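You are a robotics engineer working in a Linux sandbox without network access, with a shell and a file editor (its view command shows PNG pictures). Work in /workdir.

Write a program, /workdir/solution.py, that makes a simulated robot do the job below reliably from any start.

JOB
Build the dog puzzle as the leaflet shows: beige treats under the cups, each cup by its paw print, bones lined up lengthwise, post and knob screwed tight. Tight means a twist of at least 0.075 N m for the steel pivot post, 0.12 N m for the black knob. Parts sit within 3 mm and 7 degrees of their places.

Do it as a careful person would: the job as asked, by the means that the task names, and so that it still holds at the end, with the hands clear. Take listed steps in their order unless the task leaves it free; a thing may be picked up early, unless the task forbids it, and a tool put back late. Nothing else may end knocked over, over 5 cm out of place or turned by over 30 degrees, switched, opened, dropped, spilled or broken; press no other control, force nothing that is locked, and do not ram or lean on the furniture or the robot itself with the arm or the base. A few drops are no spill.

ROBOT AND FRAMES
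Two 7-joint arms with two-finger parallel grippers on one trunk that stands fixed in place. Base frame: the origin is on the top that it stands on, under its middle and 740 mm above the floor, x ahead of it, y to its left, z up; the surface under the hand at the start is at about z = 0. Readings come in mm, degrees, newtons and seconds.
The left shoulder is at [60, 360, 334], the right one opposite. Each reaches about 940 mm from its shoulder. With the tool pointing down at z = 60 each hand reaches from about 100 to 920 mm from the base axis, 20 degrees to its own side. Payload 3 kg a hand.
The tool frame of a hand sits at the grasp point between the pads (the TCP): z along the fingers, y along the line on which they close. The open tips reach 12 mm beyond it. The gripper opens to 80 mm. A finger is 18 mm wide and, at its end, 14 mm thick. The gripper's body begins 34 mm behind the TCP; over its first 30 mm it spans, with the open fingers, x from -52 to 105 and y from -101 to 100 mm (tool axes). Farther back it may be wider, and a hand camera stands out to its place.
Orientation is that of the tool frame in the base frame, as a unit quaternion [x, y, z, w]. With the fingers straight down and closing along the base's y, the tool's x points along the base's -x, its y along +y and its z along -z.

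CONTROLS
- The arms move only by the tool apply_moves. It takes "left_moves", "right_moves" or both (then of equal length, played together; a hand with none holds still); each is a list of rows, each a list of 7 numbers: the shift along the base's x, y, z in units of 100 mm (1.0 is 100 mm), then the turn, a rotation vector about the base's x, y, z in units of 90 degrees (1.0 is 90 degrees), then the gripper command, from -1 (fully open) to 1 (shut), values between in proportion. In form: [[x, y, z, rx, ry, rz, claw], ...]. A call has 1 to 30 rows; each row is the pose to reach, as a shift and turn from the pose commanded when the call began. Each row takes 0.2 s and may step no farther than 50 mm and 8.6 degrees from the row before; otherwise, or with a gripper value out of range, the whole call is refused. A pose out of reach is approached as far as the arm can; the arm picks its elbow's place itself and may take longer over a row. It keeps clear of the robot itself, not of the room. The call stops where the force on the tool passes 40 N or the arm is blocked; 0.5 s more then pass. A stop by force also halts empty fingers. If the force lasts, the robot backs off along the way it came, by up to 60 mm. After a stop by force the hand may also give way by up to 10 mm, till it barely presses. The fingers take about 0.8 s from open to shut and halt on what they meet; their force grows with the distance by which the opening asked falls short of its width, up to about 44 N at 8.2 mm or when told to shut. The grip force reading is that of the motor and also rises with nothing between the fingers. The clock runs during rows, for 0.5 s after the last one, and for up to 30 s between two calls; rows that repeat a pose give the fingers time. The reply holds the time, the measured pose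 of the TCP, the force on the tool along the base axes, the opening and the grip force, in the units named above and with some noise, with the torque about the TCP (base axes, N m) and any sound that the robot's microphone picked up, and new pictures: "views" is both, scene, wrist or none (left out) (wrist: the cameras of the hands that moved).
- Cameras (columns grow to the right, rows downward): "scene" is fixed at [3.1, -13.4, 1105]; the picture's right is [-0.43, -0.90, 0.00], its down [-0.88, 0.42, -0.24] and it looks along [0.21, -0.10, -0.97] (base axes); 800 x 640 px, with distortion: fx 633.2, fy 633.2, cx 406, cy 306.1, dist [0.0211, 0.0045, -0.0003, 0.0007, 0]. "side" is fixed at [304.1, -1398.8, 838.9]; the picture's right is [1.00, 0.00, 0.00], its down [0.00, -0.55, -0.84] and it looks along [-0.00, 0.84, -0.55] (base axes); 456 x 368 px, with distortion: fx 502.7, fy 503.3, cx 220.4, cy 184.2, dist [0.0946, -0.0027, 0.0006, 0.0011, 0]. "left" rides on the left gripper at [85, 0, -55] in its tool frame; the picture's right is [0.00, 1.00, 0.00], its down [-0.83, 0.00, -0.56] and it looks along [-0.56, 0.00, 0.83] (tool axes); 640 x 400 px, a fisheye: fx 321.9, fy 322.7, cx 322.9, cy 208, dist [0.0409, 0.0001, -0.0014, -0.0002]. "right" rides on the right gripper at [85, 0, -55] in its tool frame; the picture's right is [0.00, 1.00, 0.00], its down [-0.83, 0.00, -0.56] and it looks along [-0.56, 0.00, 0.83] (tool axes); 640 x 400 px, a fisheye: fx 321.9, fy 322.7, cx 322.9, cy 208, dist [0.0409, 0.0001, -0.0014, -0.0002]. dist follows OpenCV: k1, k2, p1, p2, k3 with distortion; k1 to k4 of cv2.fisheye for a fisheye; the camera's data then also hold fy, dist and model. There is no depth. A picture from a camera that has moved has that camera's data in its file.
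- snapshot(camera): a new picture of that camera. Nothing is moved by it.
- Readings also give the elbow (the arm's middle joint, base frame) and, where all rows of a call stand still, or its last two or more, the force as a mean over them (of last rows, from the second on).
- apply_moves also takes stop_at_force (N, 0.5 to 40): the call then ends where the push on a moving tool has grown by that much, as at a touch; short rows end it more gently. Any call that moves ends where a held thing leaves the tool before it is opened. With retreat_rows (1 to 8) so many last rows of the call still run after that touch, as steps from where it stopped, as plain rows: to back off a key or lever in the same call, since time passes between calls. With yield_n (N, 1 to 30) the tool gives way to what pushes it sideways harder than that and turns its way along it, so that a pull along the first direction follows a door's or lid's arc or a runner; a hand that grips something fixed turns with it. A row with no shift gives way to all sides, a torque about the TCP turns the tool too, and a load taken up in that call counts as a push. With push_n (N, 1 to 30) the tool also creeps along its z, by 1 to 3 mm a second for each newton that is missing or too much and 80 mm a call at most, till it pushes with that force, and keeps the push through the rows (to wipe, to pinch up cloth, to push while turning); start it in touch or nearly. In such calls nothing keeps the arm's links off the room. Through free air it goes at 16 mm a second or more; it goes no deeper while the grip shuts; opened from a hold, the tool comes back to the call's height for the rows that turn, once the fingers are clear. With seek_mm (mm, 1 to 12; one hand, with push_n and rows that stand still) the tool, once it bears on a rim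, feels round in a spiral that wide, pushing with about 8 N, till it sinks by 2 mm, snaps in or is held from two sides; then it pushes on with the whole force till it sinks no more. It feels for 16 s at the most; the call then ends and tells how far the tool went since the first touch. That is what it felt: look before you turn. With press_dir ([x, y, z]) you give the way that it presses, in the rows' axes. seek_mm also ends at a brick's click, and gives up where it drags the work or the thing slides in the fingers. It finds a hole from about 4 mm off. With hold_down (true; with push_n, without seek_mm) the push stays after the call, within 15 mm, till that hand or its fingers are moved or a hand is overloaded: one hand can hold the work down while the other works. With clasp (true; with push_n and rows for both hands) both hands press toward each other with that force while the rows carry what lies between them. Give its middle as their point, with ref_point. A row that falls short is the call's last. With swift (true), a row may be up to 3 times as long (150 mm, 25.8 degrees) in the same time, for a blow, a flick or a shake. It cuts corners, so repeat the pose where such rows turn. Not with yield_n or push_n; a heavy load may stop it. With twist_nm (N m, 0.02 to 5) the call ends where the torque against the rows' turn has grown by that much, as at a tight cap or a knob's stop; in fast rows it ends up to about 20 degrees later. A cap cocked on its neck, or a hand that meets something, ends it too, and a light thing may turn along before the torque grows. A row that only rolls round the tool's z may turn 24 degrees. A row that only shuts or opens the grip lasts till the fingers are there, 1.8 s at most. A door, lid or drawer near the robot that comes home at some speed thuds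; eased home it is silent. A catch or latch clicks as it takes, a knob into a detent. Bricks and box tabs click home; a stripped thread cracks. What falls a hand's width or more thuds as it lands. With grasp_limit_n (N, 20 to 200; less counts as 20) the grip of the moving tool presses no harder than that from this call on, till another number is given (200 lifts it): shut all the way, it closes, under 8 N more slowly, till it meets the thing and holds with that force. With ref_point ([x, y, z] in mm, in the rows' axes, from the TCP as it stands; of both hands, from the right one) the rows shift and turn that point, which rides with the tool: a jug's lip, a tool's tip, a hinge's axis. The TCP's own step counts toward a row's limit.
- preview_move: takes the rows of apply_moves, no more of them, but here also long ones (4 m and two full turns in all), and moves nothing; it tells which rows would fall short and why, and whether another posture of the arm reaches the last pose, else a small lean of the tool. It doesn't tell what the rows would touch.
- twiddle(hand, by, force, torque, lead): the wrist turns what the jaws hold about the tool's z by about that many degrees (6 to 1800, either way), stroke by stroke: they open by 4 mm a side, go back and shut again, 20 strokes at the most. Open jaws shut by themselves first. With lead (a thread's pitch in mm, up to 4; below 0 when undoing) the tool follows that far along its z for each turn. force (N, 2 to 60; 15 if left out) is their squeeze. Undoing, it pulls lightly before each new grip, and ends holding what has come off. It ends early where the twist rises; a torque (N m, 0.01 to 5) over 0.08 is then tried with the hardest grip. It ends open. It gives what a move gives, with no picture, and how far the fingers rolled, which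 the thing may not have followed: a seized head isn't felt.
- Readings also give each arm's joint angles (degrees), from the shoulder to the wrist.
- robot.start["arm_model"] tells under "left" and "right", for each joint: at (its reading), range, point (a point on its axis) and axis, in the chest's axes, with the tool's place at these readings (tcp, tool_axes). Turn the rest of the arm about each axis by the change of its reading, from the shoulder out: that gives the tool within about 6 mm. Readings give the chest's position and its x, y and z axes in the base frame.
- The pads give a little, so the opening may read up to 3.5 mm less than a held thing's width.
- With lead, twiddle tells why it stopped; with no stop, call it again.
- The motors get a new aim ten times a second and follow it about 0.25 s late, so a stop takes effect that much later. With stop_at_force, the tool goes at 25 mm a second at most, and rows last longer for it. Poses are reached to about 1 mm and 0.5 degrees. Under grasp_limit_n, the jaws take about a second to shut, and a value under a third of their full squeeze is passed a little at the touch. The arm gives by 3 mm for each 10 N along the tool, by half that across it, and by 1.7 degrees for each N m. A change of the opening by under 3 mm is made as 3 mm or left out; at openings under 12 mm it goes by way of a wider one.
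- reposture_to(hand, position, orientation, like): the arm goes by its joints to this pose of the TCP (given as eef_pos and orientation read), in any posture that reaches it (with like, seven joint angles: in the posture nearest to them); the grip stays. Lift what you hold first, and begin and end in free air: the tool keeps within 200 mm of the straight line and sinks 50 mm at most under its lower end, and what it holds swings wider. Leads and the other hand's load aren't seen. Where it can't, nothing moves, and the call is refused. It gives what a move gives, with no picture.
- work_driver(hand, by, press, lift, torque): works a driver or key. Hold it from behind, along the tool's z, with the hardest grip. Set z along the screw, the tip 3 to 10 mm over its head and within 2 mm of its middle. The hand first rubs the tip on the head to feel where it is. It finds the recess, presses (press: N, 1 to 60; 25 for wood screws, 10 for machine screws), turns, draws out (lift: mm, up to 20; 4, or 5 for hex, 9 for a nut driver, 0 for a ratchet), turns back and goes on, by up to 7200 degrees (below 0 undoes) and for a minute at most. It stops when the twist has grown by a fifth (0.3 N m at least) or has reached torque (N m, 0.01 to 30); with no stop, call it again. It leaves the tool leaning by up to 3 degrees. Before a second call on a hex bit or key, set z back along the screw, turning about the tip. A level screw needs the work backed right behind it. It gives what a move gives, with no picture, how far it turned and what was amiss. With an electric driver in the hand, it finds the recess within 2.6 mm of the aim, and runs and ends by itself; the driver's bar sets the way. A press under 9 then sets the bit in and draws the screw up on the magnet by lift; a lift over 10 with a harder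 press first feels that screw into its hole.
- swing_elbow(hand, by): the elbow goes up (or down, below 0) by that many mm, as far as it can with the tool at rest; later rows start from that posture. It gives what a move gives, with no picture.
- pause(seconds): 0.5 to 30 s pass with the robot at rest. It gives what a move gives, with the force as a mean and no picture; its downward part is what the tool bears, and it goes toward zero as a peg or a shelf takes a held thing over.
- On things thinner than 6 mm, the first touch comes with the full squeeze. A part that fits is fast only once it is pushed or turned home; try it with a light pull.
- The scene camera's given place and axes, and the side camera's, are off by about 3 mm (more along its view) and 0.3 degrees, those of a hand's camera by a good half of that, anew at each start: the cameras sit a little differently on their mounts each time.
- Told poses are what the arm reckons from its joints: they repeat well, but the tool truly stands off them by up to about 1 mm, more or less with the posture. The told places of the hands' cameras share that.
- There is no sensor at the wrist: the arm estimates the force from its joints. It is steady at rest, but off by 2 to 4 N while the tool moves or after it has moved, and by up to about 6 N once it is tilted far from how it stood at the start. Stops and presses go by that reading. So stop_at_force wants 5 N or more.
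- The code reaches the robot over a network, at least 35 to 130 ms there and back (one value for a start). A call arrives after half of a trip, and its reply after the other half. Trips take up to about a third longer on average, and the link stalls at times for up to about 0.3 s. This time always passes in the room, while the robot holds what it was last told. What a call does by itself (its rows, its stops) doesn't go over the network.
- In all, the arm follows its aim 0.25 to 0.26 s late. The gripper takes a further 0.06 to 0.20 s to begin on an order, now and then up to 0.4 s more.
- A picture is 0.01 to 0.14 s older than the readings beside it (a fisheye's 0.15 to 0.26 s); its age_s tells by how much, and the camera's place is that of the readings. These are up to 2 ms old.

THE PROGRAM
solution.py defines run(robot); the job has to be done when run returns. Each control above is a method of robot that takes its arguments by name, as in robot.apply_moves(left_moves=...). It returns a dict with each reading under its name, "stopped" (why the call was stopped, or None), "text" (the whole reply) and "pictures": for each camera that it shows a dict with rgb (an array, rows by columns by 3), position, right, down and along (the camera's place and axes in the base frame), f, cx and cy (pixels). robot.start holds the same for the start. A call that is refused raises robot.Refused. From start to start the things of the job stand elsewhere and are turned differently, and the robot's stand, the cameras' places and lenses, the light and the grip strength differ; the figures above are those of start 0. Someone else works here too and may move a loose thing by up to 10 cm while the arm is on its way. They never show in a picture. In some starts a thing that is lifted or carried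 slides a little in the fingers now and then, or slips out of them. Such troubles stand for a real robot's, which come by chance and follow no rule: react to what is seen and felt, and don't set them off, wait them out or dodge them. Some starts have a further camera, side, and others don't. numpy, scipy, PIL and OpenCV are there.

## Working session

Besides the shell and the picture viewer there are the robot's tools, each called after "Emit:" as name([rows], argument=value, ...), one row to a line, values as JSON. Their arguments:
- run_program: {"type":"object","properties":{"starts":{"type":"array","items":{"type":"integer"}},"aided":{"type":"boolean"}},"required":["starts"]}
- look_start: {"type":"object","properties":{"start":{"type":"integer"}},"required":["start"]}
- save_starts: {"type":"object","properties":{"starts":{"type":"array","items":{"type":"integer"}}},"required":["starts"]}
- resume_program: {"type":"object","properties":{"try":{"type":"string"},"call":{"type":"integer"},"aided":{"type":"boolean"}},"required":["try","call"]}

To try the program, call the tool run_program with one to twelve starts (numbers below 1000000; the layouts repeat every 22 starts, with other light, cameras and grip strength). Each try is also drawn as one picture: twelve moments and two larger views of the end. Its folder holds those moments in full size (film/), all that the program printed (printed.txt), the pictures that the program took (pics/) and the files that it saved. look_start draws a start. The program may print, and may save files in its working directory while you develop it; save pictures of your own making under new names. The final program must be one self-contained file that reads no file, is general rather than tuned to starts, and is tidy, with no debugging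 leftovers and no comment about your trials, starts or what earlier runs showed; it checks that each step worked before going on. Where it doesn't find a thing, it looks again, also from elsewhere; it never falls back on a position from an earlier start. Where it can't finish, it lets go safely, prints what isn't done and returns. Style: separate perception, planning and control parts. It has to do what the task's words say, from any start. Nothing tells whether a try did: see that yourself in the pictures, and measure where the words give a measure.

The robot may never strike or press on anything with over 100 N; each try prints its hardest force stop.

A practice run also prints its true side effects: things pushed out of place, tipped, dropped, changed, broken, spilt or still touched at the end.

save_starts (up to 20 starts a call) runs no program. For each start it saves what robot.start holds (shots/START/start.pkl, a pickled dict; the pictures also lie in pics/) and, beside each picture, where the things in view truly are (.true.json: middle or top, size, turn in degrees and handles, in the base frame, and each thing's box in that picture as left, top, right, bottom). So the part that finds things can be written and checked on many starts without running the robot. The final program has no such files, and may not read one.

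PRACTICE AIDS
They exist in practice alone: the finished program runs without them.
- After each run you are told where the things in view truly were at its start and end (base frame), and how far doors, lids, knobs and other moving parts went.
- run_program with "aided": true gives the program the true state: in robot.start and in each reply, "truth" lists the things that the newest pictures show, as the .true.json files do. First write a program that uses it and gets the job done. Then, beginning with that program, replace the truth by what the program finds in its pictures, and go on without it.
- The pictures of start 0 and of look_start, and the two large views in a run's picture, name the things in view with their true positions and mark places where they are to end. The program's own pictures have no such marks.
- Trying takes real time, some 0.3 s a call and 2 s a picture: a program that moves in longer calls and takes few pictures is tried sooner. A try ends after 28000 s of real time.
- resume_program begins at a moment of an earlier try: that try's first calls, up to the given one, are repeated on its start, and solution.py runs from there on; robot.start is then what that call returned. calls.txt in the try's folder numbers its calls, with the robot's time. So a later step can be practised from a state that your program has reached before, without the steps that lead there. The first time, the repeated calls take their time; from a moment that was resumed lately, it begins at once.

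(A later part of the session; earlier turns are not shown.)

```bash
cd /workdir && cat src/d_plan.py
```

```text
PITCHES = (0, -8, 8, -16, 16, -24, 24, -31, 29, -38, -45)
FULL_OPENING = 80.0
HOVER = 75.0            # of the hand over its work, when it looks
CLUTTER = 40.0          # a travelling hand keeps clear of this height everywhere, for loose parts may have been moved
WALL_GAP = 80.0         # the arms stay within this of the table's left edge
PARKED = {"left": tool_pose((400, 330, 600)), "right": tool_pose((400, -330, 600))}


class Obstacles:
    """What a hand and its arm must keep clear of while the other arm is parked."""

    def __init__(self, world, arms, ignoring=()):
        parts = [part for part in world.parts() if not any(
            part.kind is other.kind and apart(part.pose, other.pose) < 15 for other in ignoring)]
        self.shoulders = shoulders = [arm.kinematics.shoulder for arm in arms]
        things = np.vstack([world.leaflet, *(part.skin for part in parts)])
        self.points = np.vstack([robot_stand(shoulders), things])
        tall, (middles, radii) = things[things[:, 2] > 70][::7], stand_balls(shoulders)
        self.fixed = np.vstack([tall, middles]), np.r_[np.full(len(tall), 10), radii]
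        self.parked = {arm: other.kinematics.balls(other.parked_posture) for arm, other in zip(arms, arms[::-1])}
        self.wall = world.left_edge + WALL_GAP

    def room(self, tools, opening, load=None, station=None, floor=0.0):
        """The least gap round the hand, and round a load (a part, placed in tool axes), at each of these poses.

        At a station, what lies lower than the finger tips doesn't count against the fingers,
        and what stands on its axis (the post, under a part that goes over it) not at all.
        """
        boxes, points = hand_boxes(opening), self.points
        if station is not None:
            points = points[length(points[:, :2] - origin(station.pose)[:2]) > 8]
        spread = np.vstack([corners(box) * (1, side, 1) for box in boxes[0 if station is None else 2:] for side in (1, -1)])
        if load is not None:
            spread = np.vstack([spread, load.skin])
        gaps = []
        for tool in tools:
            near = points[abs(points - carry(tool, (0, 0, -60))).max(1) < 170]
            gap = box_gaps(carry(inverse(tool), near), boxes)
            if station is not None:
                gap[near[:, 2] < tool[2, 3] - tip_drop(pitch_of(tool)) - 0.5, :2] = np.inf
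            if load is not None:
                gap = np.c_[gap, box_gaps(carry(inverse(tool @ load.pose), near), load.kind.shape.box[None])]
            outer = carry(tool, spread)
            gaps.append(min(gap.min(initial=60), outer[:, 2].min() - floor, self.wall - outer[:, 1].max()))
        return np.array(gaps)

    def arm_room(self, arm, postures):
        """For each posture, the least gap between the arm and the other arm or the room."""
        middles, radii = arm.kinematics.balls(postures)
        lower = Kinematics.LOWER_ARM
        gaps = [(np.minimum(self.wall - middles[..., 1], middles[..., 2] - 45) - radii)[:, lower].min(1)]
        for link, (others, other_radii) in ((lower, self.fixed), (slice(None), self.parked[arm])):
            distances = length(middles[:, link, None] - np.expand_dims(others, -3))
            gaps.append((distances - radii[link, None] - other_radii).min((1, 2)))
        return np.min(gaps, 0)


def shortage(value, wanted, least):
    """A cost that grows from 0 at the wanted value to 10 at the least one, and forbids what is below."""
    return np.where(value < least, np.inf, 10 * np.clip((wanted - value) / (wanted - least), 0, 1) ** 2)


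@dataclass(frozen=True)
class Grip:
    """How the hand takes a part.  The closing fingers bring it to their middle and square it up."""
    width: float            # between the pads
    pitch: float
    offset: float = 0.0     # of the TCP from the part's middle, along the pads
    side: float = 0.0       # and across them
    skew: float = 0.0
    tip: float = 0.0        # the change of pitch on the way, which stands a toppled part up

    @property
    def closed(self):
        return Grip(self.width, self.pitch + self.tip, 0 if self.tip else self.offset)

    @property
    def cost(self):
        return min(abs(self.offset), 6) + abs(self.side) / 2 + abs(wrapped(self.skew, 180)) / 2 + bool(self.tip) * abs(90 - abs(self.tip))


def list_grips(kind, rough=False):
    """The grips for a kind of part.  Rough ones will do where it is only shifted on the table."""
    width = kind.grip_width
    if kind.standing:
        turns = [*itertools.product((29, 16, 0), (-45, -55, -65)), *itertools.product((-45, -31), (29, 38))]
        return [Grip(width, start, kind.shape.handle, skew=180 * (end > start), tip=end - start) for start, end in turns if rough]
    grips = [Grip(width, pitch) for pitch in PITCHES]
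    if kind.shape.period and rough:
        grips += [Grip(LOBE_WIDTH, pitch, offset) for pitch in PITCHES for offset in (-LOBE, LOBE)]
        grips += [Grip(width, pitch, skew=skew) for pitch in PITCHES for skew in (-22, 22)]
    elif not kind.shape.period and kind is not POST:
        side = (FULL_OPENING - 2 * kind.shape.radius) / 2 - 3.5
        grips += [Grip(width, pitch, offset, way * side) for pitch in (13, 20, 25, 29) for offset, way in ((-6, 0), (-9, -1), (-9, 1))]
    return grips


def centred(kind, hold):
    """Where a part ends up between the pads once they have closed on it, with its x square to them."""
    axis, across = unit(hold[:3, 2] * (1, 0, 1)), (0, np.copysign(1, hold[1, 1]), 0)
    middle = carry(hold, (kind.tip_height + 12) * UP) * (1, 0, 1)
    pose = frame(middle - (kind.tip_height + 12) * axis)
    pose[:3, :3] = np.stack([np.cross(across, axis), across, axis], 1)
    return pose


@dataclass
class Stance:
    """A pose of the tool at its work, and the arm's posture over it."""
    cost: float
    tool: np.ndarray
    posture: np.ndarray


@dataclass
class Station:
    """Where a part is to be taken or set down, told by the part's pose there."""
    kind: Kind
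    pose: np.ndarray
    gap: float = 7.0        # between the part and each open finger

    def opening(self, grip):
        return FULL_OPENING if grip.side or grip.skew % 180 else grip.width + 2 * self.gap

    def tools(self, grip):
        """The poses in which the tool can hold the part here."""
        yaws = np.arange(0, 360, self.kind.shape.period or (5 if grip.offset else 15))
        aside = np.exp(1j * np.radians(yaws)) * complex(grip.offset, grip.side)
        places = lifted(np.c_[aside.real, aside.imag], self.kind.tip_height + tip_drop(grip.pitch))
        return self.pose @ tool_poses(places, yaws + grip.skew, grip.pitch)

    def stances(self, arm, grip, obstacles):
        """The stances that the arm can take here with this grip, the cheapest first."""
        tools, kinematics = self.tools(grip), arm.kinematics
        load = carry(inverse(tools[0]) @ self.pose, self.kind.shape.skin)
        if box_gaps(load, hand_boxes(self.opening(grip))[0 if grip.skew else 2:]).min() < 3:
            return []
        cramps = 2 * shortage(obstacles.room(tools, self.opening(grip), station=self), 15, 2.5)
        tools, cramps = tools[cramps < np.inf], cramps[cramps < np.inf]
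        if not len(tools):
            return []
        near_base = min(length(origin(self.pose)[:2] - shoulder[:2]) for shoulder in obstacles.shoulders) < 330
        branches = BRANCHES if near_base else BRANCHES[:1]
        goals = np.tile(tools, (len(branches), 1, 1))
        low = kinematics.solve(goals, np.repeat(branches, len(tools), 0))
        high = kinematics.follow(low, raised(goals, HOVER))
        costs = np.tile(cramps, len(branches)) + abs(low[:, 2]) / 14 + abs(low[:, 4]) // 110 * 12 + shortage(np.minimum(
            kinematics.leeway(low, goals), kinematics.leeway(high, raised(goals, HOVER))), 15, 3)
        open_ = costs < np.inf
        if open_.any():
            costs[open_] += shortage(np.minimum(*(obstacles.arm_room(arm, part[open_]) for part in (low, high))), 25, 2)
        best = costs.reshape(len(branches), -1).argmin(0) * len(tools) + np.arange(len(tools))
        return sorted((Stance(costs[k], goals[k], high[k]) for k in best if costs[k] < np.inf), key=lambda stance: stance.cost)


@dataclass
class Transfer:
    """A way for one arm to bring a part from one station to another."""
    cost: float
    arm: "Arm"
    grip: Grip
    pick: Stance
    place: Stance


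def list_transfers(arms, source, target, obstacles, grips):
    """Yields the transfers between two stations that reach and obstacles allow, the cheapest first."""
    lean_cost = 0.8 if source.kind in (POST, KNOB) else 0.25
    choices = [(lean_cost * abs(grip.pitch) + grip.cost + 2 * arm.parked, arm, grip)
               for arm in arms for grip in grips]
    waiting = []
    for base, arm, grip in sorted(choices, key=lambda choice: choice[0]):
        while waiting and waiting[0].cost <= base:
            yield waiting.pop(0)
        picks = source.stances(arm, grip, obstacles)
        places = target.stances(arm, grip.closed, obstacles) if picks else []
        for pick in picks if places else []:
            ends = [Transfer(base + pick.cost + place.cost + travel_cost(arm.joints, pick.posture, place.posture),
                             arm, grip, pick, place) for place in places]
            waiting += sorted(ends, key=lambda transfer: transfer.cost)[::3 if len(ends) > 4 else 1][:3]
        waiting.sort(key=lambda transfer: transfer.cost)
    yield from waiting


def travel_cost(*postures):
    return abs(np.diff(postures, axis=0)).max(1).sum() / 80


def screwing_cost(posture):
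    """Screwing wants the last joint in the middle of its range, and the elbow neither folded up nor swung aside."""
    return abs(posture[6] + 45) / 12 + max(posture[3] - 155, 0) * 1.5 + abs(posture[2]) / 10


def retreats(arm, posture, shoulders):
    """Postures on the way from this one up and into the open: (the distance gone, the postures passed)."""
    kinematics = arm.kinematics
    tool = kinematics.chain(posture[None])[0][0]
    from_base = min(((origin(tool) - shoulder) * (1, 1, 0) for shoulder in shoulders), key=length)
    to_middle = np.array([380, np.clip(tool[1, 3], -150, 150), tool[2, 3]]) - origin(tool)
    way_out = unit(from_base if length(from_base) < 280 else to_middle)
    yield 0, []
    for rise, pull in ((50, 0), (40, 70), (110, 0), (100, 130), (60, 200), (200, 100)):
        goal = shifted(tool, rise * UP + pull * way_out)[None]
        via = kinematics.follow(posture[None], goal, 12)
        if kinematics.leeway(via, goal)[0] > 1:
            yield rise + pull, [via[0]]
    for back, unfold in ((5, 12), (12, 25), (0, 35), (25, 15)):
        via = posture - (0, back, 0, unfold, 0, 0, 0)
        if via[3] > 40:
            yield 30 + length(origin(kinematics.chain(via[None])[0][0]) - origin(tool)), [via]


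def plan_route(arm, start, goal, obstacles, opening, load=None, detour=0):
    """Postures to pass, each along a straight line in the joints, from one posture to another.  None if no way is clear.

    With a detour, the way leaves and nears its ends from at least that far off.
    """
    def gaps(postures):
        tools = arm.kinematics.chain(postures)[0]
        return np.c_[obstacles.room(tools, opening, load, floor=CLUTTER), obstacles.arm_room(arm, postures)]

    def clear(one, other):
        key = one.tobytes(), other.tobytes()
        if key not in known:
            postures = np.linspace(one, other, 3 + int(length((other - one) * (1, 1, 1, 1, 0.5, 0.5, 0.25)) / 2.5))
            nearness = np.stack([np.exp(-abs(postures - end).max(1, keepdims=True) / 40) for end in (start, goal)])
            wanted = np.maximum(usual - (nearness * lacks[:, None]).max(0), np.minimum(at_ends.min(0), 4) - 2)
            known[key] = all((gaps(postures[k::4]) > wanted[k::4]).all() for k in range(3, -1, -1) if k < len(postures))
        return known[key]

    known, usual, at_ends = {}, np.array([25, 8]), gaps(np.array([start, goal]))
    lacks = np.maximum(usual + 3 - at_ends, 0) * 1.3
    detours = itertools.product(*([way for way in retreats(arm, end, obstacles.shoulders) if way[0] >= detour] for end in (start, goal)))
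    for (_, outward), (_, inward) in sorted(detours, key=lambda pair: pair[0][0] + pair[1][0]):
        route = [start, *outward, *inward, goal]
        if all(clear(one, other) for one, other in zip(route, route[1:])):
            return route[1:]
    return None


def gentle_legs(kinematics, start, end):
    """A straight move of the joints, cut into legs on which the tool neither strays nor sags much."""
    places = origin(kinematics.chain(np.linspace(start, end, 9))[0])
    stray = length(places - np.linspace(places[0], places[-1], 9)).max()
    if stray < 110 and min(places[0, 2], places[-1, 2]) - places[:, 2].min() < 25:
        return [end]
    middle = (start + end) / 2
    return gentle_legs(kinematics, start, middle) + gentle_legs(kinematics, middle, end)


@dataclass
class Errand:
    """The next thing to do: take this part to this station."""
    part: Part
    transfer: Transfer
    station: Station
    staging: bool = False       # whether it is only set down there, to be taken anew
    quarry: Part = None         # a treat at that station, to be slid out from there under the cup that is taken
    path: list = None           # the cup's poses for that


def scoops(place, outward):
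    """Ways for a cup to get over a treat beside an arm's base: the cup's poses, and the side to which it can slide on.

    Where the rim has no room behind the treat, the cup comes in askew and its low side draws the treat off the base.
    """
    yield [upright(place + out * outward + z * UP) for out, z in ((12, 24), (6.5, 20), (6.5, 2.5))], outward
    for along in (np.cross(UP, outward), np.cross(outward, UP)):
        yield [frame(place + out * outward + ahead * along + z * UP, 20 * np.cross(along, UP))
               for out, ahead, z in ((22, -14, 30), (14, -14, 24), (14, -14, 14), (14, 14, 13), (14, 14, 10))], along


class Planner:
    """Chooses which part is taken next, by which arm, and how."""

    def __init__(self, world, arms):
        self.world, self.arms = world, arms
        self.failed = []        # the arms and tool poses that have been tried in vain

    def obstacles(self, *ignoring):
        return Obstacles(self.world, self.arms, ignoring)

    def from_bases(self, pose):
        """The level offset of a pose from the nearer arm's base."""
        return min(((origin(pose) - arm.kinematics.shoulder) * (1, 1, 0) for arm in self.arms), key=length)

    def way_out(self, part):
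        """The level shift that frees a part from under the overhang of an arm's base, so that it can be lifted."""
        offsets = [self.from_bases(frame(point)) for point in carry(part.pose, lifted(part.kind.shape.outline, 0))]
        nearest = min(offsets, key=length)
        return unit(nearest) * max(0, OVERHANG - length(nearest))

    @staticmethod
    def among(tried, arm, tool):
        return any(owner is arm and max(map(length, motion(other, tool))) < 9 for owner, other in tried)

    def workable(self, source, target, grips, ignoring=(), patience=30, suits=bool):
        """The best transfer that suits, has clear ways and hasn't failed before, or None."""
        with_part, without_part, tried = self.obstacles(), self.obstacles(source, *ignoring), list(self.failed)
        for transfer in list_transfers(self.arms, source, target, without_part, grips):
            arm, pick, place = transfer.arm, transfer.pick, transfer.place
            if self.among(tried, arm, pick.tool) or self.among(tried, arm, place.tool) or not suits(transfer):
                continue
            load = Part(source.kind, centred(source.kind, inverse(pick.tool) @ source.pose))
            if not plan_route(arm, arm.joints, pick.posture, with_part, max(arm.width, source.opening(transfer.grip))):
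                tried.append((arm, pick.tool))
            elif plan_route(arm, pick.posture, place.posture, without_part, transfer.grip.width, load):
                return transfer
            patience -= 1
            if not patience:
                break
        return None

    def errand(self, parts, target):
        """The way to get one of these parts to the target or, failing that, to where it is easier to take."""
        parts = sorted(parts, key=lambda part: (-min(230, length(self.from_bases(part.pose))), apart(part.pose, target.pose)))
        for way, part in itertools.product((self.direct, self.raked, self.staged), parts):
            errand = way(part, target)
            if errand:
                return errand
        raise Setback(f"no arm can take the {target.kind.name} where it lies")

    def direct(self, part, target):
        transfer = self.workable(Station(part.kind, part.pose), target, list_grips(part.kind))
        return transfer and Errand(part, transfer, target)

    def handy(self, kind, pose, target, obstacles):
        """Whether a part that lay here could well be brought to the target."""
        transfers = list_transfers(self.arms, Station(kind, pose), target, obstacles, list_grips(kind)[:len(PITCHES)])
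        return any(transfer.cost < 40 for transfer in itertools.islice(transfers, 1))

    def staged(self, part, target):
        """Set the part down on the way, for another grip or the other arm."""
        source, obstacles = Station(part.kind, part.pose), self.obstacles(part)
        grips = [grip for grip in list_grips(part.kind, True) if any(source.stances(arm, grip, obstacles) for arm in self.arms)]
        for station in self.free_stations(Part(target.kind, part.pose), obstacles)[:60:3] if grips and part.kind is not POST else []:
            if self.handy(target.kind, station.pose, target, obstacles):
                transfer = self.workable(source, station, grips, patience=5)
                if transfer:
                    return Errand(part, transfer, station, staging=True)
        return None

    def free_stations(self, part, obstacles):
        """Free places on the table where one arm can set a part down for either arm to take up, the handiest first."""
        shape, board = part.kind.shape, self.world.board.pose
        spots = lattice(np.arange(170, 520, 25), board[1, 3] + np.arange(-550, 451, 25))
        low = obstacles.points[obstacles.points[:, 2] < 110, :2]
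        stations = []
        for spot, yaw in itertools.product(spots, (0, 45, 90, 135) if shape.period else (0,)):
            pose = upright((*spot, 0), yaw)
            outline = carry(pose, lifted(np.vstack([shape.outline[::6], (0, 0)]), 0))[:, :2]
            gap = length(low[abs(low - spot).max(1) < shape.radius + 45, None] - outline).min(initial=45)
            if gap > 22:
                strain = sum(((length(spot - arm.kinematics.shoulder[:2]) - 520) / 120) ** 2 for arm in self.arms)
                stations.append((strain + (45 - gap) / 5 + apart(pose, part.pose) / 300, Station(part.kind, pose, 5.0)))
        return [station for _, station in sorted(stations, key=lambda pair: pair[0])]

    def raked(self, part, target):
        """Slide a treat out of a nook under a cup, which the hand can hold from higher up and farther off."""
        cups = [cup for kind in CUPS for cup in self.world.best(kind) if cup.kind is kind and part.kind.shape is TREAT]
        cups.sort(key=lambda cup: -min(300, length(self.from_bases(cup.pose))))
        grips = [Grip(CUPS[0].grip_width, pitch, offset) for pitch in (0, 16, 24, 30, 36) for offset in (0, -7)]
        obstacles = self.obstacles(part)

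        def clear_path(transfer):
            kinematics, place = transfer.arm.kinematics, transfer.place
            for path in paths:
                tools = np.array(stepped(path[0], [*path, raised(path[-1], HOVER)], 12, 90)) @ inverse(path[0]) @ place.tool
                postures = kinematics.follow(np.tile(place.posture, (len(tools), 1)), tools)
                if kinematics.leeway(postures, tools).min() > 4 and obstacles.room(tools, transfer.grip.width).min() > 2.5:
                    return path
            return None

        for way, side in scoops(origin(part.pose), unit(self.from_bases(part.pose))) if cups else []:
            paths = self.slides(way, side, obstacles)
            for cup in cups if paths else []:
                station = Station(cup.kind, way[0], 0.0)
                transfer = self.workable(Station(cup.kind, cup.pose), station, grips, [part], 10, clear_path)
                if transfer:
                    return Errand(cup, transfer, station, quarry=part, path=clear_path(transfer))
        return None

    def slides(self, way, side, obstacles):
        """The paths on which a cup can slide on from the end of a way into the open, the best first."""
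        low, found = obstacles.points[obstacles.points[:, 2] < 25, :2], []
        for slide in np.vstack([lifted(circle(reach, 18), 0) for reach in (30, 45, 60, 90, 130)]):
            path = [*way, shifted(way[-1], slide)]
            gaps = length(low[:, None] - origin(np.array(stepped(way[0], path, 8, 90)))[:, :2]).min(0) - CUP.radius
            before, after = (length(self.from_bases(pose)) for pose in path[-2:])
            if gaps.min() > 2 and unit(slide) @ side > -0.2 and after - before > 0.4 * length(slide):
                found.append((max(200 - after, 0) + max(25 - gaps[-1], 0) + length(slide) / 5, path))
        return [path for _, path in sorted(found, key=lambda pair: pair[0])]

    def stance(self, arms, station, grip, load=None, extra=lambda stance: 0):
        """The best arm and stance at a station that there is a way to."""
        obstacles = self.obstacles(station)
        choices = [(stance.cost + extra(stance) + 2 * arm.parked + travel_cost(arm.joints, stance.posture), arm, stance)
                   for arm in arms for stance in station.stances(arm, grip, obstacles) if not self.among(self.failed, arm, stance.tool)]
        for _, arm, stance in sorted(choices, key=lambda choice: choice[0])[:12]:
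            if plan_route(arm, arm.joints, stance.posture, obstacles, arm.width, load):
                return arm, stance
        raise Setback(f"no hand can get to the place of the {station.kind.name}")

    def lookouts(self, spot, height):
        """Yields arms and stances for looking down at a spot on the table from this height, the handiest first."""
        found, obstacles = [], self.obstacles()
        for arm, (aside, pitch) in itertools.product(self.arms, ((0, -15), (110, 0))):
            yaws = np.arange(0, 360, 30.0)
            tools = tool_poses(lifted(spot + circle(aside, len(yaws)), height), yaws, pitch)
            postures = arm.kinematics.solve(tools)
            costs = (shortage(arm.kinematics.leeway(postures, tools), 20, 8) + shortage(obstacles.arm_room(arm, postures), 40, 12)
                     + shortage(obstacles.room(tools, FULL_OPENING), 50, 25) + aside / 30 + 4 * arm.parked)
            found += [(arm, Stance(cost + travel_cost(arm.joints, posture), tool, posture))
                      for cost, tool, posture in zip(costs, tools, postures) if cost < np.inf]
        for arm, stance in sorted(found, key=lambda pair: pair[1].cost)[:5]:
            if plan_route(arm, arm.joints, stance.posture, obstacles, arm.width):
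                yield arm, stance
```

```bash
cd /workdir && sed -n 1,300p src/f_job.py
```

```text
# =============================================================================
# The job
# =============================================================================

POST_SHAFT = Turned([(6, 28.3), *POST.shape.profile[3:]])       # what shows of it above its block
TREAT_TOP = Turned(TREAT.profile[-2:])                          # what shows of it in its seat
LOWEST_OVER_POST = POST_TOP - 44        # for the finger tips, before the palm comes near the post
SURVEY_PLACES = np.array([[(400, 230, 420), (400, -230, 420)], [(530, 310, 400), (530, -300, 400)]], float)
ATTEMPTS = 6


@dataclass
class Seat:
    """A place in the puzzle.  Its heights are those of the part's foot over the table."""
    kind: Kind
    base: Kind          # the board, or the bone with the pocket
    spot: tuple         # in the base's axes
    entry: float        # where the part could first touch something
    release: float      # where it is let go
    rest: float         # where it comes to lie
    torque: float = 0.0

    def pose(self, z, base_pose):
        top = self.base.shape.height
        return upright(carry(base_pose, (*self.spot, top)) + (z - base_pose[2, 3] - top) * UP, yaw_of(base_pose))


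def leaflet_steps(cups):
    """The seats in the leaflet's order."""
    def over_post(kind, rest):
        return Seat(kind, BOARD, (0, 0), POST_TOP, max(rest, LOWEST_OVER_POST - kind.tip_height), rest)

    def pockets(bone, top):
        return [Seat(BROWN, bone, pocket, top, top + 2.3 - BROWN.tip_height, top - 16) for pocket in POCKETS]

    return [*(Seat(BEIGE, BOARD, well, BOARD_TOP, BOARD_TOP + 1.5 - BEIGE.tip_height, 14.5) for well in WELLS),
            *(Seat(cup, BOARD, well, BOARD_TOP, 23, 23) for well, cup in zip(WELLS, cups)),
            Seat(POST, BOARD, (0, 0), BOARD_TOP, 21.8, 18.1, torque=0.14),
            over_post(SPACER, 30.5),
            over_post(ORANGE, 45), *pockets(ORANGE, 65),
            over_post(TEAL, 66), *pockets(TEAL, 86),
            over_post(WHITE, 87.5),
            over_post(COLLAR, 102),
            Seat(KNOB, BOARD, (0, 0), POST_TOP, 125.5, 118.2, torque=0.2)]


@dataclass
class Load:
    """A part in a hand, with its pose in the tool's axes and the place where it can be put aside."""
    kind: Kind
    arm: Arm
    grip: Grip
    hold: np.ndarray
    aside: Station

    @property
    def part(self):
        return Part(self.kind, self.hold)

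    def tool_for(self, pose):
        """The tool's pose that brings the part to this pose, with the hand headed as it is now."""
        turn = heading(self.arm.aim) - heading(pose @ inverse(self.hold))
        return pose @ upright((0, 0, 0), 180 * np.round(turn / 180) if self.kind.shape.period else turn) @ inverse(self.hold)


class Builder:
    """Finds the parts and fits them, one after the other."""

    def __init__(self, robot):
        self.body = Body(robot)
        self.arms = self.body.arms
        self.world = self.planner = self.cups = self.load = self.setback = None
        self.searches = 0

    # --- Looking over the table ----------------------------------------------

    def look_from(self, places, pitch=-34):
        """Both hands' views from these places high over the table, where the cameras point straight down."""
        stopped = self.body.play({arm: arm.way([tool_pose(place, 0, pitch)]) for arm, place in zip(self.arms, places)}, True)
        if stopped:
            raise Setback(f"the arms were stopped: {stopped}")
        return [arm.last_view() for arm in self.arms]

    def survey(self, attempt):
        """Find the board, its paw prints and the loose parts."""
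        self.body.play({arm: arm.way([shifted(arm.aim, (-20, 0, max(0, 420 - arm.aim[2, 3])))]) for arm in self.arms})
        aside = lifted(circle(40 * bool(attempt), ATTEMPTS), 0)[attempt]
        views = [view for places in SURVEY_PLACES for view in self.look_from(places + aside)]
        boards = [part for view in views for part in sight(view, BOARD)]
        if not boards:
            raise Setback("the board isn't in sight")
        board = max(boards, key=lambda part: part.score).pose
        self.world = World(board, *find_surroundings(views, board))
        self.planner = Planner(self.world, self.arms)
        for arm in self.arms:
            arm.swing([arm.parked_posture], PARKED[arm.side])
        close_views = []
        for k, arm in enumerate(self.arms):
            close_views += self.calibrate_camera(arm)
            for view in views[k::2]:
                view.remount(arm.mount)
        self.cups = read_paws(close_views, self.world.board.pose)
        for view in views:
            self.world.observe(view)

    def calibrate_camera(self, arm):
        """Look at the board with the wrist at three turns; that tells how the camera truly sits."""
        shoulder = arm.kinematics.shoulder[:2]
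        outward = origin(self.world.board.pose)[:2] - shoulder
        place = shoulder + unit(outward) * np.clip(length(outward), 350, 700)
        bearing = np.degrees(np.arctan2(outward[1], outward[0])) + (45 if arm.side == "right" else -45)
        views = []
        for turn in (-110, 0, 110):
            self.travel(arm, tool_pose((*place, 230), bearing + turn))
            views.append(arm.look())
        fit = calibrate(views, self.world.board.pose)
        note("calib", arm.side, views[0].mount, fit.support, origin(fit.pose), yaw_of(fit.pose))
        if fit.support < 0.6:
            raise Setback("the board isn't where it seemed to be")
        arm.mount = views[0].mount
        self.world.move(self.world.board, fit.pose)
        return views

    def past_load(self, view):
        return view.without([carry(self.load.arm.pose, self.load.part.skin)] if self.load else [])

    def look_at(self, spot, height):
        """A view of a spot on the table in a list, which is empty if no arm can get over it."""
        for arm, stance in self.planner.lookouts(spot, height):
            self.travel(arm, stance.tool, stance.posture)
            return [self.past_load(arm.look())]
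        return []

    def locate(self, view, base):
        """Measure the board, or a bone on it, in a close view."""
        others = [part.skin for part in self.world.parts() if part is not base and part.skin[:, 2].max() > base.skin[:, 2].max()]
        view, shape = view.without(others), PRINTED_BOARD if base.kind is BOARD else base.kind.shape
        fit = measure_base(view, shape, base.pose)
        note("base", base.kind.name, origin(fit.pose) - origin(base.pose), yaw_of(fit.pose) - yaw_of(base.pose), fit.support, fit.shown)
        if fit.support < 0.5:
            raise Displaced(f"the {base.kind.name} isn't where it was")
        self.world.move(base, fit.pose)
        return fit.pose

    def find_board(self):
        """Look for the board from high above, with an empty hand."""
        if self.load:
            self.put_aside()
        board = self.world.board
        for view in self.look_at(origin(board.pose)[:2], 320):
            for seen in sight(view, BOARD)[:1]:
                turn = 180 * np.round((yaw_of(board.pose) - yaw_of(seen.pose)) / 180)
                self.world.move(board, seen.pose @ upright((0, 0, 0), turn))
                self.locate(view, board)
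            self.world.observe(view, around(board.pose, 350))

    def find(self, kind):
        """The loose parts of a kind.  If none is known, the table is searched, from where the hand is outward."""
        if not self.world.best(kind):
            hand = min((arm.pose for arm in self.arms), key=lambda pose: pose[2, 3])
            spots = lattice((170, 400, 600), self.world.board.pose[1, 3] + np.arange(-500, 501, 250))
            self.searches += 1
            self.world.strays |= {kind} & set(LOOSE_KINDS)
            spots = spots + circle(50, 3)[self.searches % 3]
            for spot in [origin(hand)[:2], *sorted(spots, key=lambda spot: length(spot - origin(hand)[:2]))]:
                for view in self.look_at(spot, 240):
                    self.world.observe(view, around(frame((*spot, 0)), 300))
                note("search", kind.name, spot, [origin(p.pose) for p in self.world.best(kind)])
                if self.world.best(kind):
                    break
            else:
                raise Setback(f"no {kind.name} is in sight")
        return self.world.best(kind)

    # --- Getting about -------------------------------------------------------

    def travel(self, arm, goal, posture=None, ignoring=()):
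        """Bring a hand to a pose, with the other arm parked.  Where the robot declines a way, a wider one is tried."""
        for other in self.arms:
            if other is not arm and not other.parked and goal is not PARKED[arm.side]:
                self.park(other)
        posture = arm.kinematics.solve(goal[None])[0] if posture is None else posture
        load = self.load.part if self.load and self.load.arm is arm else None
        for detour in (0, 50, 110, 200):
            route = plan_route(arm, arm.joints, posture, self.planner.obstacles(*ignoring), arm.width, load, detour)
            if route is None:
                break
            with contextlib.suppress(Declined):
                return arm.swing(route, goal)
        raise Setback(f"the {arm.side} arm has no clear way")

    def hover(self, arm, stance):
        """Bring a hand over its stance.  A stance that it can't get to isn't planned again."""
        try:
            self.travel(arm, raised(stance.tool, HOVER), stance.posture)
        except Setback as setback:
            self.planner.failed += [(arm, stance.tool)] * (not isinstance(setback, Dropped))
            raise

    def descend(self, arm, goal, via, look=False):
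        """Bring a hovering hand down to a pose, where nothing should be in the way."""
        if arm.feel(via, goal, step=5, force=9, look=look):
            self.planner.failed.append((arm, goal))
            raise Setback(f"the {arm.side} hand was held up on its way down")

    def park(self, arm):
        self.travel(arm, PARKED[arm.side], arm.parked_posture)

    # --- Taking a part -------------------------------------------------------

    def approach(self, target):
        """Bring a hand over the next part to take, till a close look finds it where it was expected."""
        for _ in range(10):
            errand = self.planner.errand(self.find(target.kind), target)
            expected, arm, pick = errand.part, errand.transfer.arm, errand.transfer.pick
            note("plan", expected.kind.name, origin(expected.pose), arm.side, errand.transfer.cost, heading(pick.tool), errand.transfer.grip, pick.posture, heading(errand.transfer.place.tool), "direct" if errand.station is target else origin(errand.station.pose))
            self.hover(arm, pick)
            arm.opening = Station(expected.kind, expected.pose).opening(errand.transfer.grip)
            view = arm.look()
            part = self.world.look_for(view, expected)
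            if part is None or part.kind is not expected.kind:
                continue
            grasp = self.regrasp(pick.tool, expected.pose, part)
            note("seen", origin(part.pose), part.score, apart(part.pose, expected.pose), part is expected)
            shift, turn = map(length, motion(grasp, pick.tool))
            if shift > 10 or turn > 25 or self.planner.obstacles(part).room([grasp], arm.opening, station=part)[0] < 2:
                continue
            if arm.can_reach(grasp):
                errand.part, pick.tool = part, grasp
                return errand, view
            self.planner.failed.append((arm, grasp))
        raise Setback(f"the {target.kind.name} doesn't stay put")

    @staticmethod
    def regrasp(grasp, old_pose, part):
        """The same grasp on the part where it is now."""
        turn = wrapped(yaw_of(part.pose) - yaw_of(old_pose), part.kind.shape.period) if part.kind.shape.period else 0
        return upright(origin(part.pose), turn) @ shifted(grasp, -origin(old_pose))

    def take(self, errand, view):
        """Grip the part under the hand and lift it."""
        part, arm, grip, grasp = errand.part, errand.transfer.arm, errand.transfer.grip, errand.transfer.pick.tool
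        kind, shape = part.kind, POST_SHAFT if part.kind is POST else part.kind.shape
        self.descend(arm, grasp, raised(grasp, kind.shape.height - kind.tip_height + 20), look=True)
        close = arm.last_view().without([other.skin for other in self.world.parts() if apart(other.pose, part.pose) > 15])
        pose = align([view, close], shape, part.pose, (3, 3, 0.7, 0, 0, 3 if shape.period else 0)).pose
        last = check_fit([close], shape, pose)
        note("bottom", origin(pose), last.support, last.shown, carry(inverse(arm.pose), origin(pose)))
        if last.support < (0.2 if kind.standing else 0.35) and last.shown > 0.3:
            self.planner.failed.append((arm, grasp))
            raise Setback(f"the {kind.name} isn't between the fingers")
        hold = centred(kind, inverse(arm.pose) @ pose)
        arm.set_fingers(0, kind.grip_force)
        note("grip", arm.width, arm.reading("finger_force"))
        if abs(arm.width - grip.width + 1.5) > 3.5:
            raise Setback(f"the fingers missed the {kind.name}")
        self.world.take(part)
        out = self.planner.way_out(part)
        aside = errand.station if errand.staging else Station(kind, shifted(part.pose, out), 5.0)
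        self.load = Load(kind, arm, grip.closed, hold, aside)
        if out.any():
            arm.feel(raised(arm.aim, 2), shifted(arm.aim, out + 2 * UP), step=4, force=12)
        arm.go(raised(arm.aim, 30), step=10)
        view = arm.go(raised(arm.aim, HOVER - 30), step=25, look=bool(shape.period))
        if view:
            self.check_load(view)

    def check_load(self, view):
        """See whether the load is still between the fingers, and how it is held now."""
        load = self.load
        arm, kind = load.arm, load.kind
        if arm.width < load.grip.width - 6:
            raise Dropped(f"the {kind.name} is no longer between the fingers")
        fit = measure_held(view, kind.shape, arm.pose, load.hold)
        change = inverse(arm.pose @ load.hold) @ fit.pose
        note("held", origin(change), motion(np.eye(4), change)[1], fit.support, fit.shown, arm.width)
        if fit.support > 0.4:
            load.hold = inverse(arm.pose) @ fit.pose

    # --- Setting a part down -------------------------------------------------

    def bring(self, station, stance=None):
        """Carry the load over a station and see how it is held now.  Returns the view from there."""
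        arm, grip = self.load.arm, self.load.grip
        self.hover(arm, stance or self.planner.stance([arm], station, grip, self.load.part)[1])
        view = arm.look()
        self.check_load(view)
        return self.past_load(view)

    def reach_for(self, pose):
        """The tool's pose that brings the load to this pose, if the hand can get there from where it hovers."""
        arm, kind, tool = self.load.arm, self.load.kind, self.load.tool_for(pose)
        if length(motion(arm.aim, tool)[1]) > 8 + 10 * bool(kind.shape.period):
            raise Setback(f"the {kind.name} hangs askew")
        if not arm.can_reach(tool):
            self.planner.failed.append((arm, tool))
            raise Setback(f"the place for the {kind.name} is out of reach from here")
        return tool

    def lower(self, bottom, depth, by_touch):
```

```bash
cd /workdir && sed -n 300,510p src/f_job.py
```

```text
    def lower(self, bottom, depth, by_touch):
        """Lower the hand to a pose.  Over the last part of that way, the depth, its load may be caught; it then feels for the way in."""
        arm = self.load.arm
        self.descend(arm, raised(bottom, depth + 7), raised(bottom, depth + 20))
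        for _ in range(4):
            touched = arm.feel(raised(arm.aim, bottom[2, 3] - arm.pose[2, 3] - 3 * by_touch))
            left = arm.pose[2, 3] - bottom[2, 3]
            note("lower", touched, left, origin(arm.pose) - origin(bottom), arm.reading("wrist_force"))
            if left < np.clip(depth / 2, 3.5, 8) or not depth:
                return
            arm.seek(4, 8)
            note("seek", origin(arm.pose) - origin(bottom))
        raise Setback(f"the {self.load.kind.name} doesn't go in")

    def let_go(self, arm):
        """Open the fingers, lift the hand clear and look."""
        self.load = None
        arm.set_fingers(arm.width + 11)
        arm.go(raised(arm.aim, 30), step=12)
        return arm.go(raised(arm.aim, HOVER - 30), step=25, look=True)

    def put_aside(self):
        """Stand the load on the table, or the post in its block."""
        load = self.load
        arm, pose = load.arm, load.aside.pose
        self.bring(load.aside)
        if load.kind is POST:
            self.lower(load.tool_for(pose), BLOCK.shape.height - POST_IN_BLOCK, True)
        else:
            skin = carry(arm.aim, load.part.skin)
            self.lower(shifted(arm.aim, origin(pose) - skin.min(0) - np.ptp(skin, axis=0) * (0.5, 0.5, 0)), 0, True)
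        part = Part(load.aside.kind, pose)
        self.world.put_back(part)
        self.world.look_for(self.let_go(arm), part)

    def rake(self, errand):
        """Put the cup in the hand over a treat, and slide both out into the open."""
        arm, expected = self.load.arm, errand.quarry
        self.world.forget(expected)
        try:
            view = self.bring(errand.station, errand.transfer.place)
        finally:
            self.world.put_back(expected)
        treat = self.world.look_for(view, expected)
        if treat is None or apart(treat.pose, expected.pose) > 6:
            return
        path = [shifted(pose, origin(treat.pose) - origin(expected.pose)) for pose in errand.path]
        first, above, *tools = np.array(path) @ inverse(path[0]) @ self.reach_for(path[0])
        note("rake", origin(treat.pose), treat.score, origin(first), origin(tools[-1]), tilt_of(path[0]))
        if not all(arm.can_reach(tool) for tool in tools):
            self.planner.failed.append((arm, first))
            raise Setback(f"the cup can't get over the {treat.kind.name} from here")
        self.descend(arm, above, first)
        arm.feel(tools[0])
        if arm.pose[2, 3] - tools[0][2, 3] > 5:
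            raise Setback(f"the cup doesn't go over the {treat.kind.name}")
        arm.feel(*tools[1:], step=4, force=12)
        end = origin(arm.pose @ self.load.hold)
        treat.pose = upright((end - 8 * unit(end - origin(path[-2]))) * (1, 1, 0))
        self.world.look_for(self.past_load(arm.go(raised(arm.aim, HOVER), step=15, look=True)), treat)

    def screw(self, arm, seat):
        """Screw the part that stands started in its thread down tight, with an upright hand.  Returns that hand's arm."""
        kind, board = seat.kind, self.world.board
        station, grip = Station(kind, seat.pose(seat.release, board.pose)), Grip(kind.grip_width, 0)
        if not self.load or abs(pitch_of(arm.aim)) > 4 or screwing_cost(arm.joints) > 12:
            if self.load:
                self.let_go(arm)
            arm, stance = self.planner.stance(self.arms, station, grip, extra=lambda stance: screwing_cost(stance.posture))
            self.hover(arm, stance)
            arm.opening = station.opening(grip)
            self.locate(arm.look(), board)
            tool = tool_pose((*origin(board.pose)[:2], stance.tool[2, 3]), heading(stance.tool))
            self.descend(arm, tool, raised(tool, kind.shape.height - kind.tip_height + 20))
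        else:
            self.load = None
            arm.set_fingers(kind.grip_width + 8)
            arm.go(tool_pose((*origin(board.pose)[:2], arm.aim[2, 3]), heading(arm.aim)), step=5)
        to_go = 360 * (seat.release - seat.rest) / THREAD_PITCH
        for _ in range(10):
            tight, turned = arm.twiddle(720, seat.torque)
            note("twiddle", tight, turned, self.body.readings["stopped"], origin(arm.pose), heading(arm.pose), arm.joints)
            to_go -= turned
            if tight and (to_go < 90 or turned < 30):       # an early stop counts only if it stays put
                return arm
        raise Setback(f"the {kind.name} doesn't come tight")

    def seated(self, seat, part, view):
        """Whether a view shows a part in its seat."""
        base, shape = self.world.built(seat.base), {TREAT: TREAT_TOP, POST.shape: POST_SHAFT}.get(seat.kind.shape, seat.kind.shape)
        pose = seat.pose(seat.rest, self.locate(view, base))
        fit = align([view], shape, pose, (2, 2, 2, 0, 0, 4 if shape.period else 0))
        note("rest", seat.kind.name, origin(fit.pose) - origin(pose), yaw_of(fit.pose) - yaw_of(pose), fit.support, fit.shown)
        if fit.support < 0.3 or apart(fit.pose, pose) > 4:
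            return False
        self.world.move(part, fit.pose)
        return True

    # --- The leaflet's steps -------------------------------------------------

    def target(self, seat):
        return Station(seat.kind, seat.pose(seat.release, self.world.built(seat.base).pose), 4.0)

    def fetch(self, seat):
        """Get a part for a seat into a hand that can bring it there."""
        for _ in range(6):
            if self.load:
                self.put_aside()
            errand, view = self.approach(self.target(seat))
            self.take(errand, view)
            if errand.quarry:
                self.rake(errand)
            elif not errand.staging:
                return
        raise Setback(f"the {seat.kind.name} can't be brought to its place")

    def put_in(self, seat, regrip):
        """Bring a part into its seat.  Returns the arm, which still holds it."""
        kind = seat.kind
        if regrip or not self.load or self.load.kind is not kind:
            self.fetch(seat)
        base_pose = self.locate(self.bring(self.target(seat)), self.world.built(seat.base))
        bottom = self.reach_for(seat.pose(seat.release, base_pose))
        by_touch = seat.release <= seat.rest or seat.torque > 0
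        if not by_touch:        # the finger tips must stop short of what is under them, however deep the part hangs
            bottom[2, 3] = seat.release + kind.tip_height + tip_drop(pitch_of(bottom))
        self.lower(bottom, seat.entry - seat.release, by_touch)
        return self.load.arm

    def recover(self, setback):
        """After a setback, lift the working hand clear and see how things lie now."""
        for arm in self.arms:
            if self.world and not arm.parked:
                if not self.load:
                    arm.set_fingers(min(max(arm.width + 10, arm.opening), FULL_OPENING))
                rises = np.linspace(np.clip(200 - arm.aim[2, 3], 0, 120), 0, 7)
                rise = next((rise for rise in rises if arm.leeway_at(raised(arm.aim, rise)) > 2), 0)
                self.body.play({arm: arm.way([raised(arm.aim, rise)], 20)})
                self.world.observe(self.past_load(arm.look()), around(arm.pose, 250))
        if isinstance(setback, Displaced):
            self.find_board()

    @contextlib.contextmanager
    def watching(self):
        """Report a setback, and note whether it has cost the load."""
        try:
            yield
        except Setback as setback:
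            print(setback)
            self.setback = setback
            if isinstance(setback, Dropped) and self.load:
                self.world.strays |= {self.load.aside.kind} & set(LOOSE_KINDS)
                self.load = None

    def persist(self, step):
        """Do a step, which is told the number of the attempt, and try it again after a setback."""
        for attempt in range(ATTEMPTS):
            with self.watching():
                return step(attempt)
            with self.watching():
                self.recover(self.setback)
        raise Setback("too many setbacks")

    def confirm(self, seat, part, view):
        """Whether a part lies in its seat.  If the view from the hand leaves a doubt, it is looked at from above."""
        with contextlib.suppress(Displaced):
            if self.seated(seat, part, view):
                return True
        return self.persist(lambda attempt: any(
            self.seated(seat, part, view) for view in self.look_at(origin(part.pose)[:2], seat.rest + 170)))

    def fit(self, seat):
        """Do one step of the leaflet."""
        arm = self.persist(lambda attempt: self.put_in(seat, attempt % 3 == 2))
        part = Part(seat.kind, seat.pose(seat.rest, self.world.built(seat.base).pose))
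        self.world.fitted.append(part)
        if seat.torque:
            arm = self.persist(lambda attempt: self.screw(arm, seat))
        if not self.confirm(seat, part, self.let_go(arm)):
            print(f"the {seat.kind.name} can't be made out in its seat")

    def withdraw(self):
        """Put down what is held and bring both hands clear."""
        with contextlib.suppress(Setback):
            self.persist(lambda attempt: self.load and self.put_aside())
        for arm in sorted(self.arms, key=lambda arm: arm.parked):
            with contextlib.suppress(Setback):
                self.persist(lambda attempt: self.world and self.park(arm))

    def build(self):
        seats = leaflet_steps(CUPS)
        try:
            self.persist(self.survey)
            seats = leaflet_steps(self.cups)
            while seats:
                self.fit(seats[0])
                seats.pop(0)
        except Setback:
            print("Not done:", ", ".join(seat.kind.name for seat in seats))
        self.withdraw()


def run(robot):
    Builder(robot).build()
```

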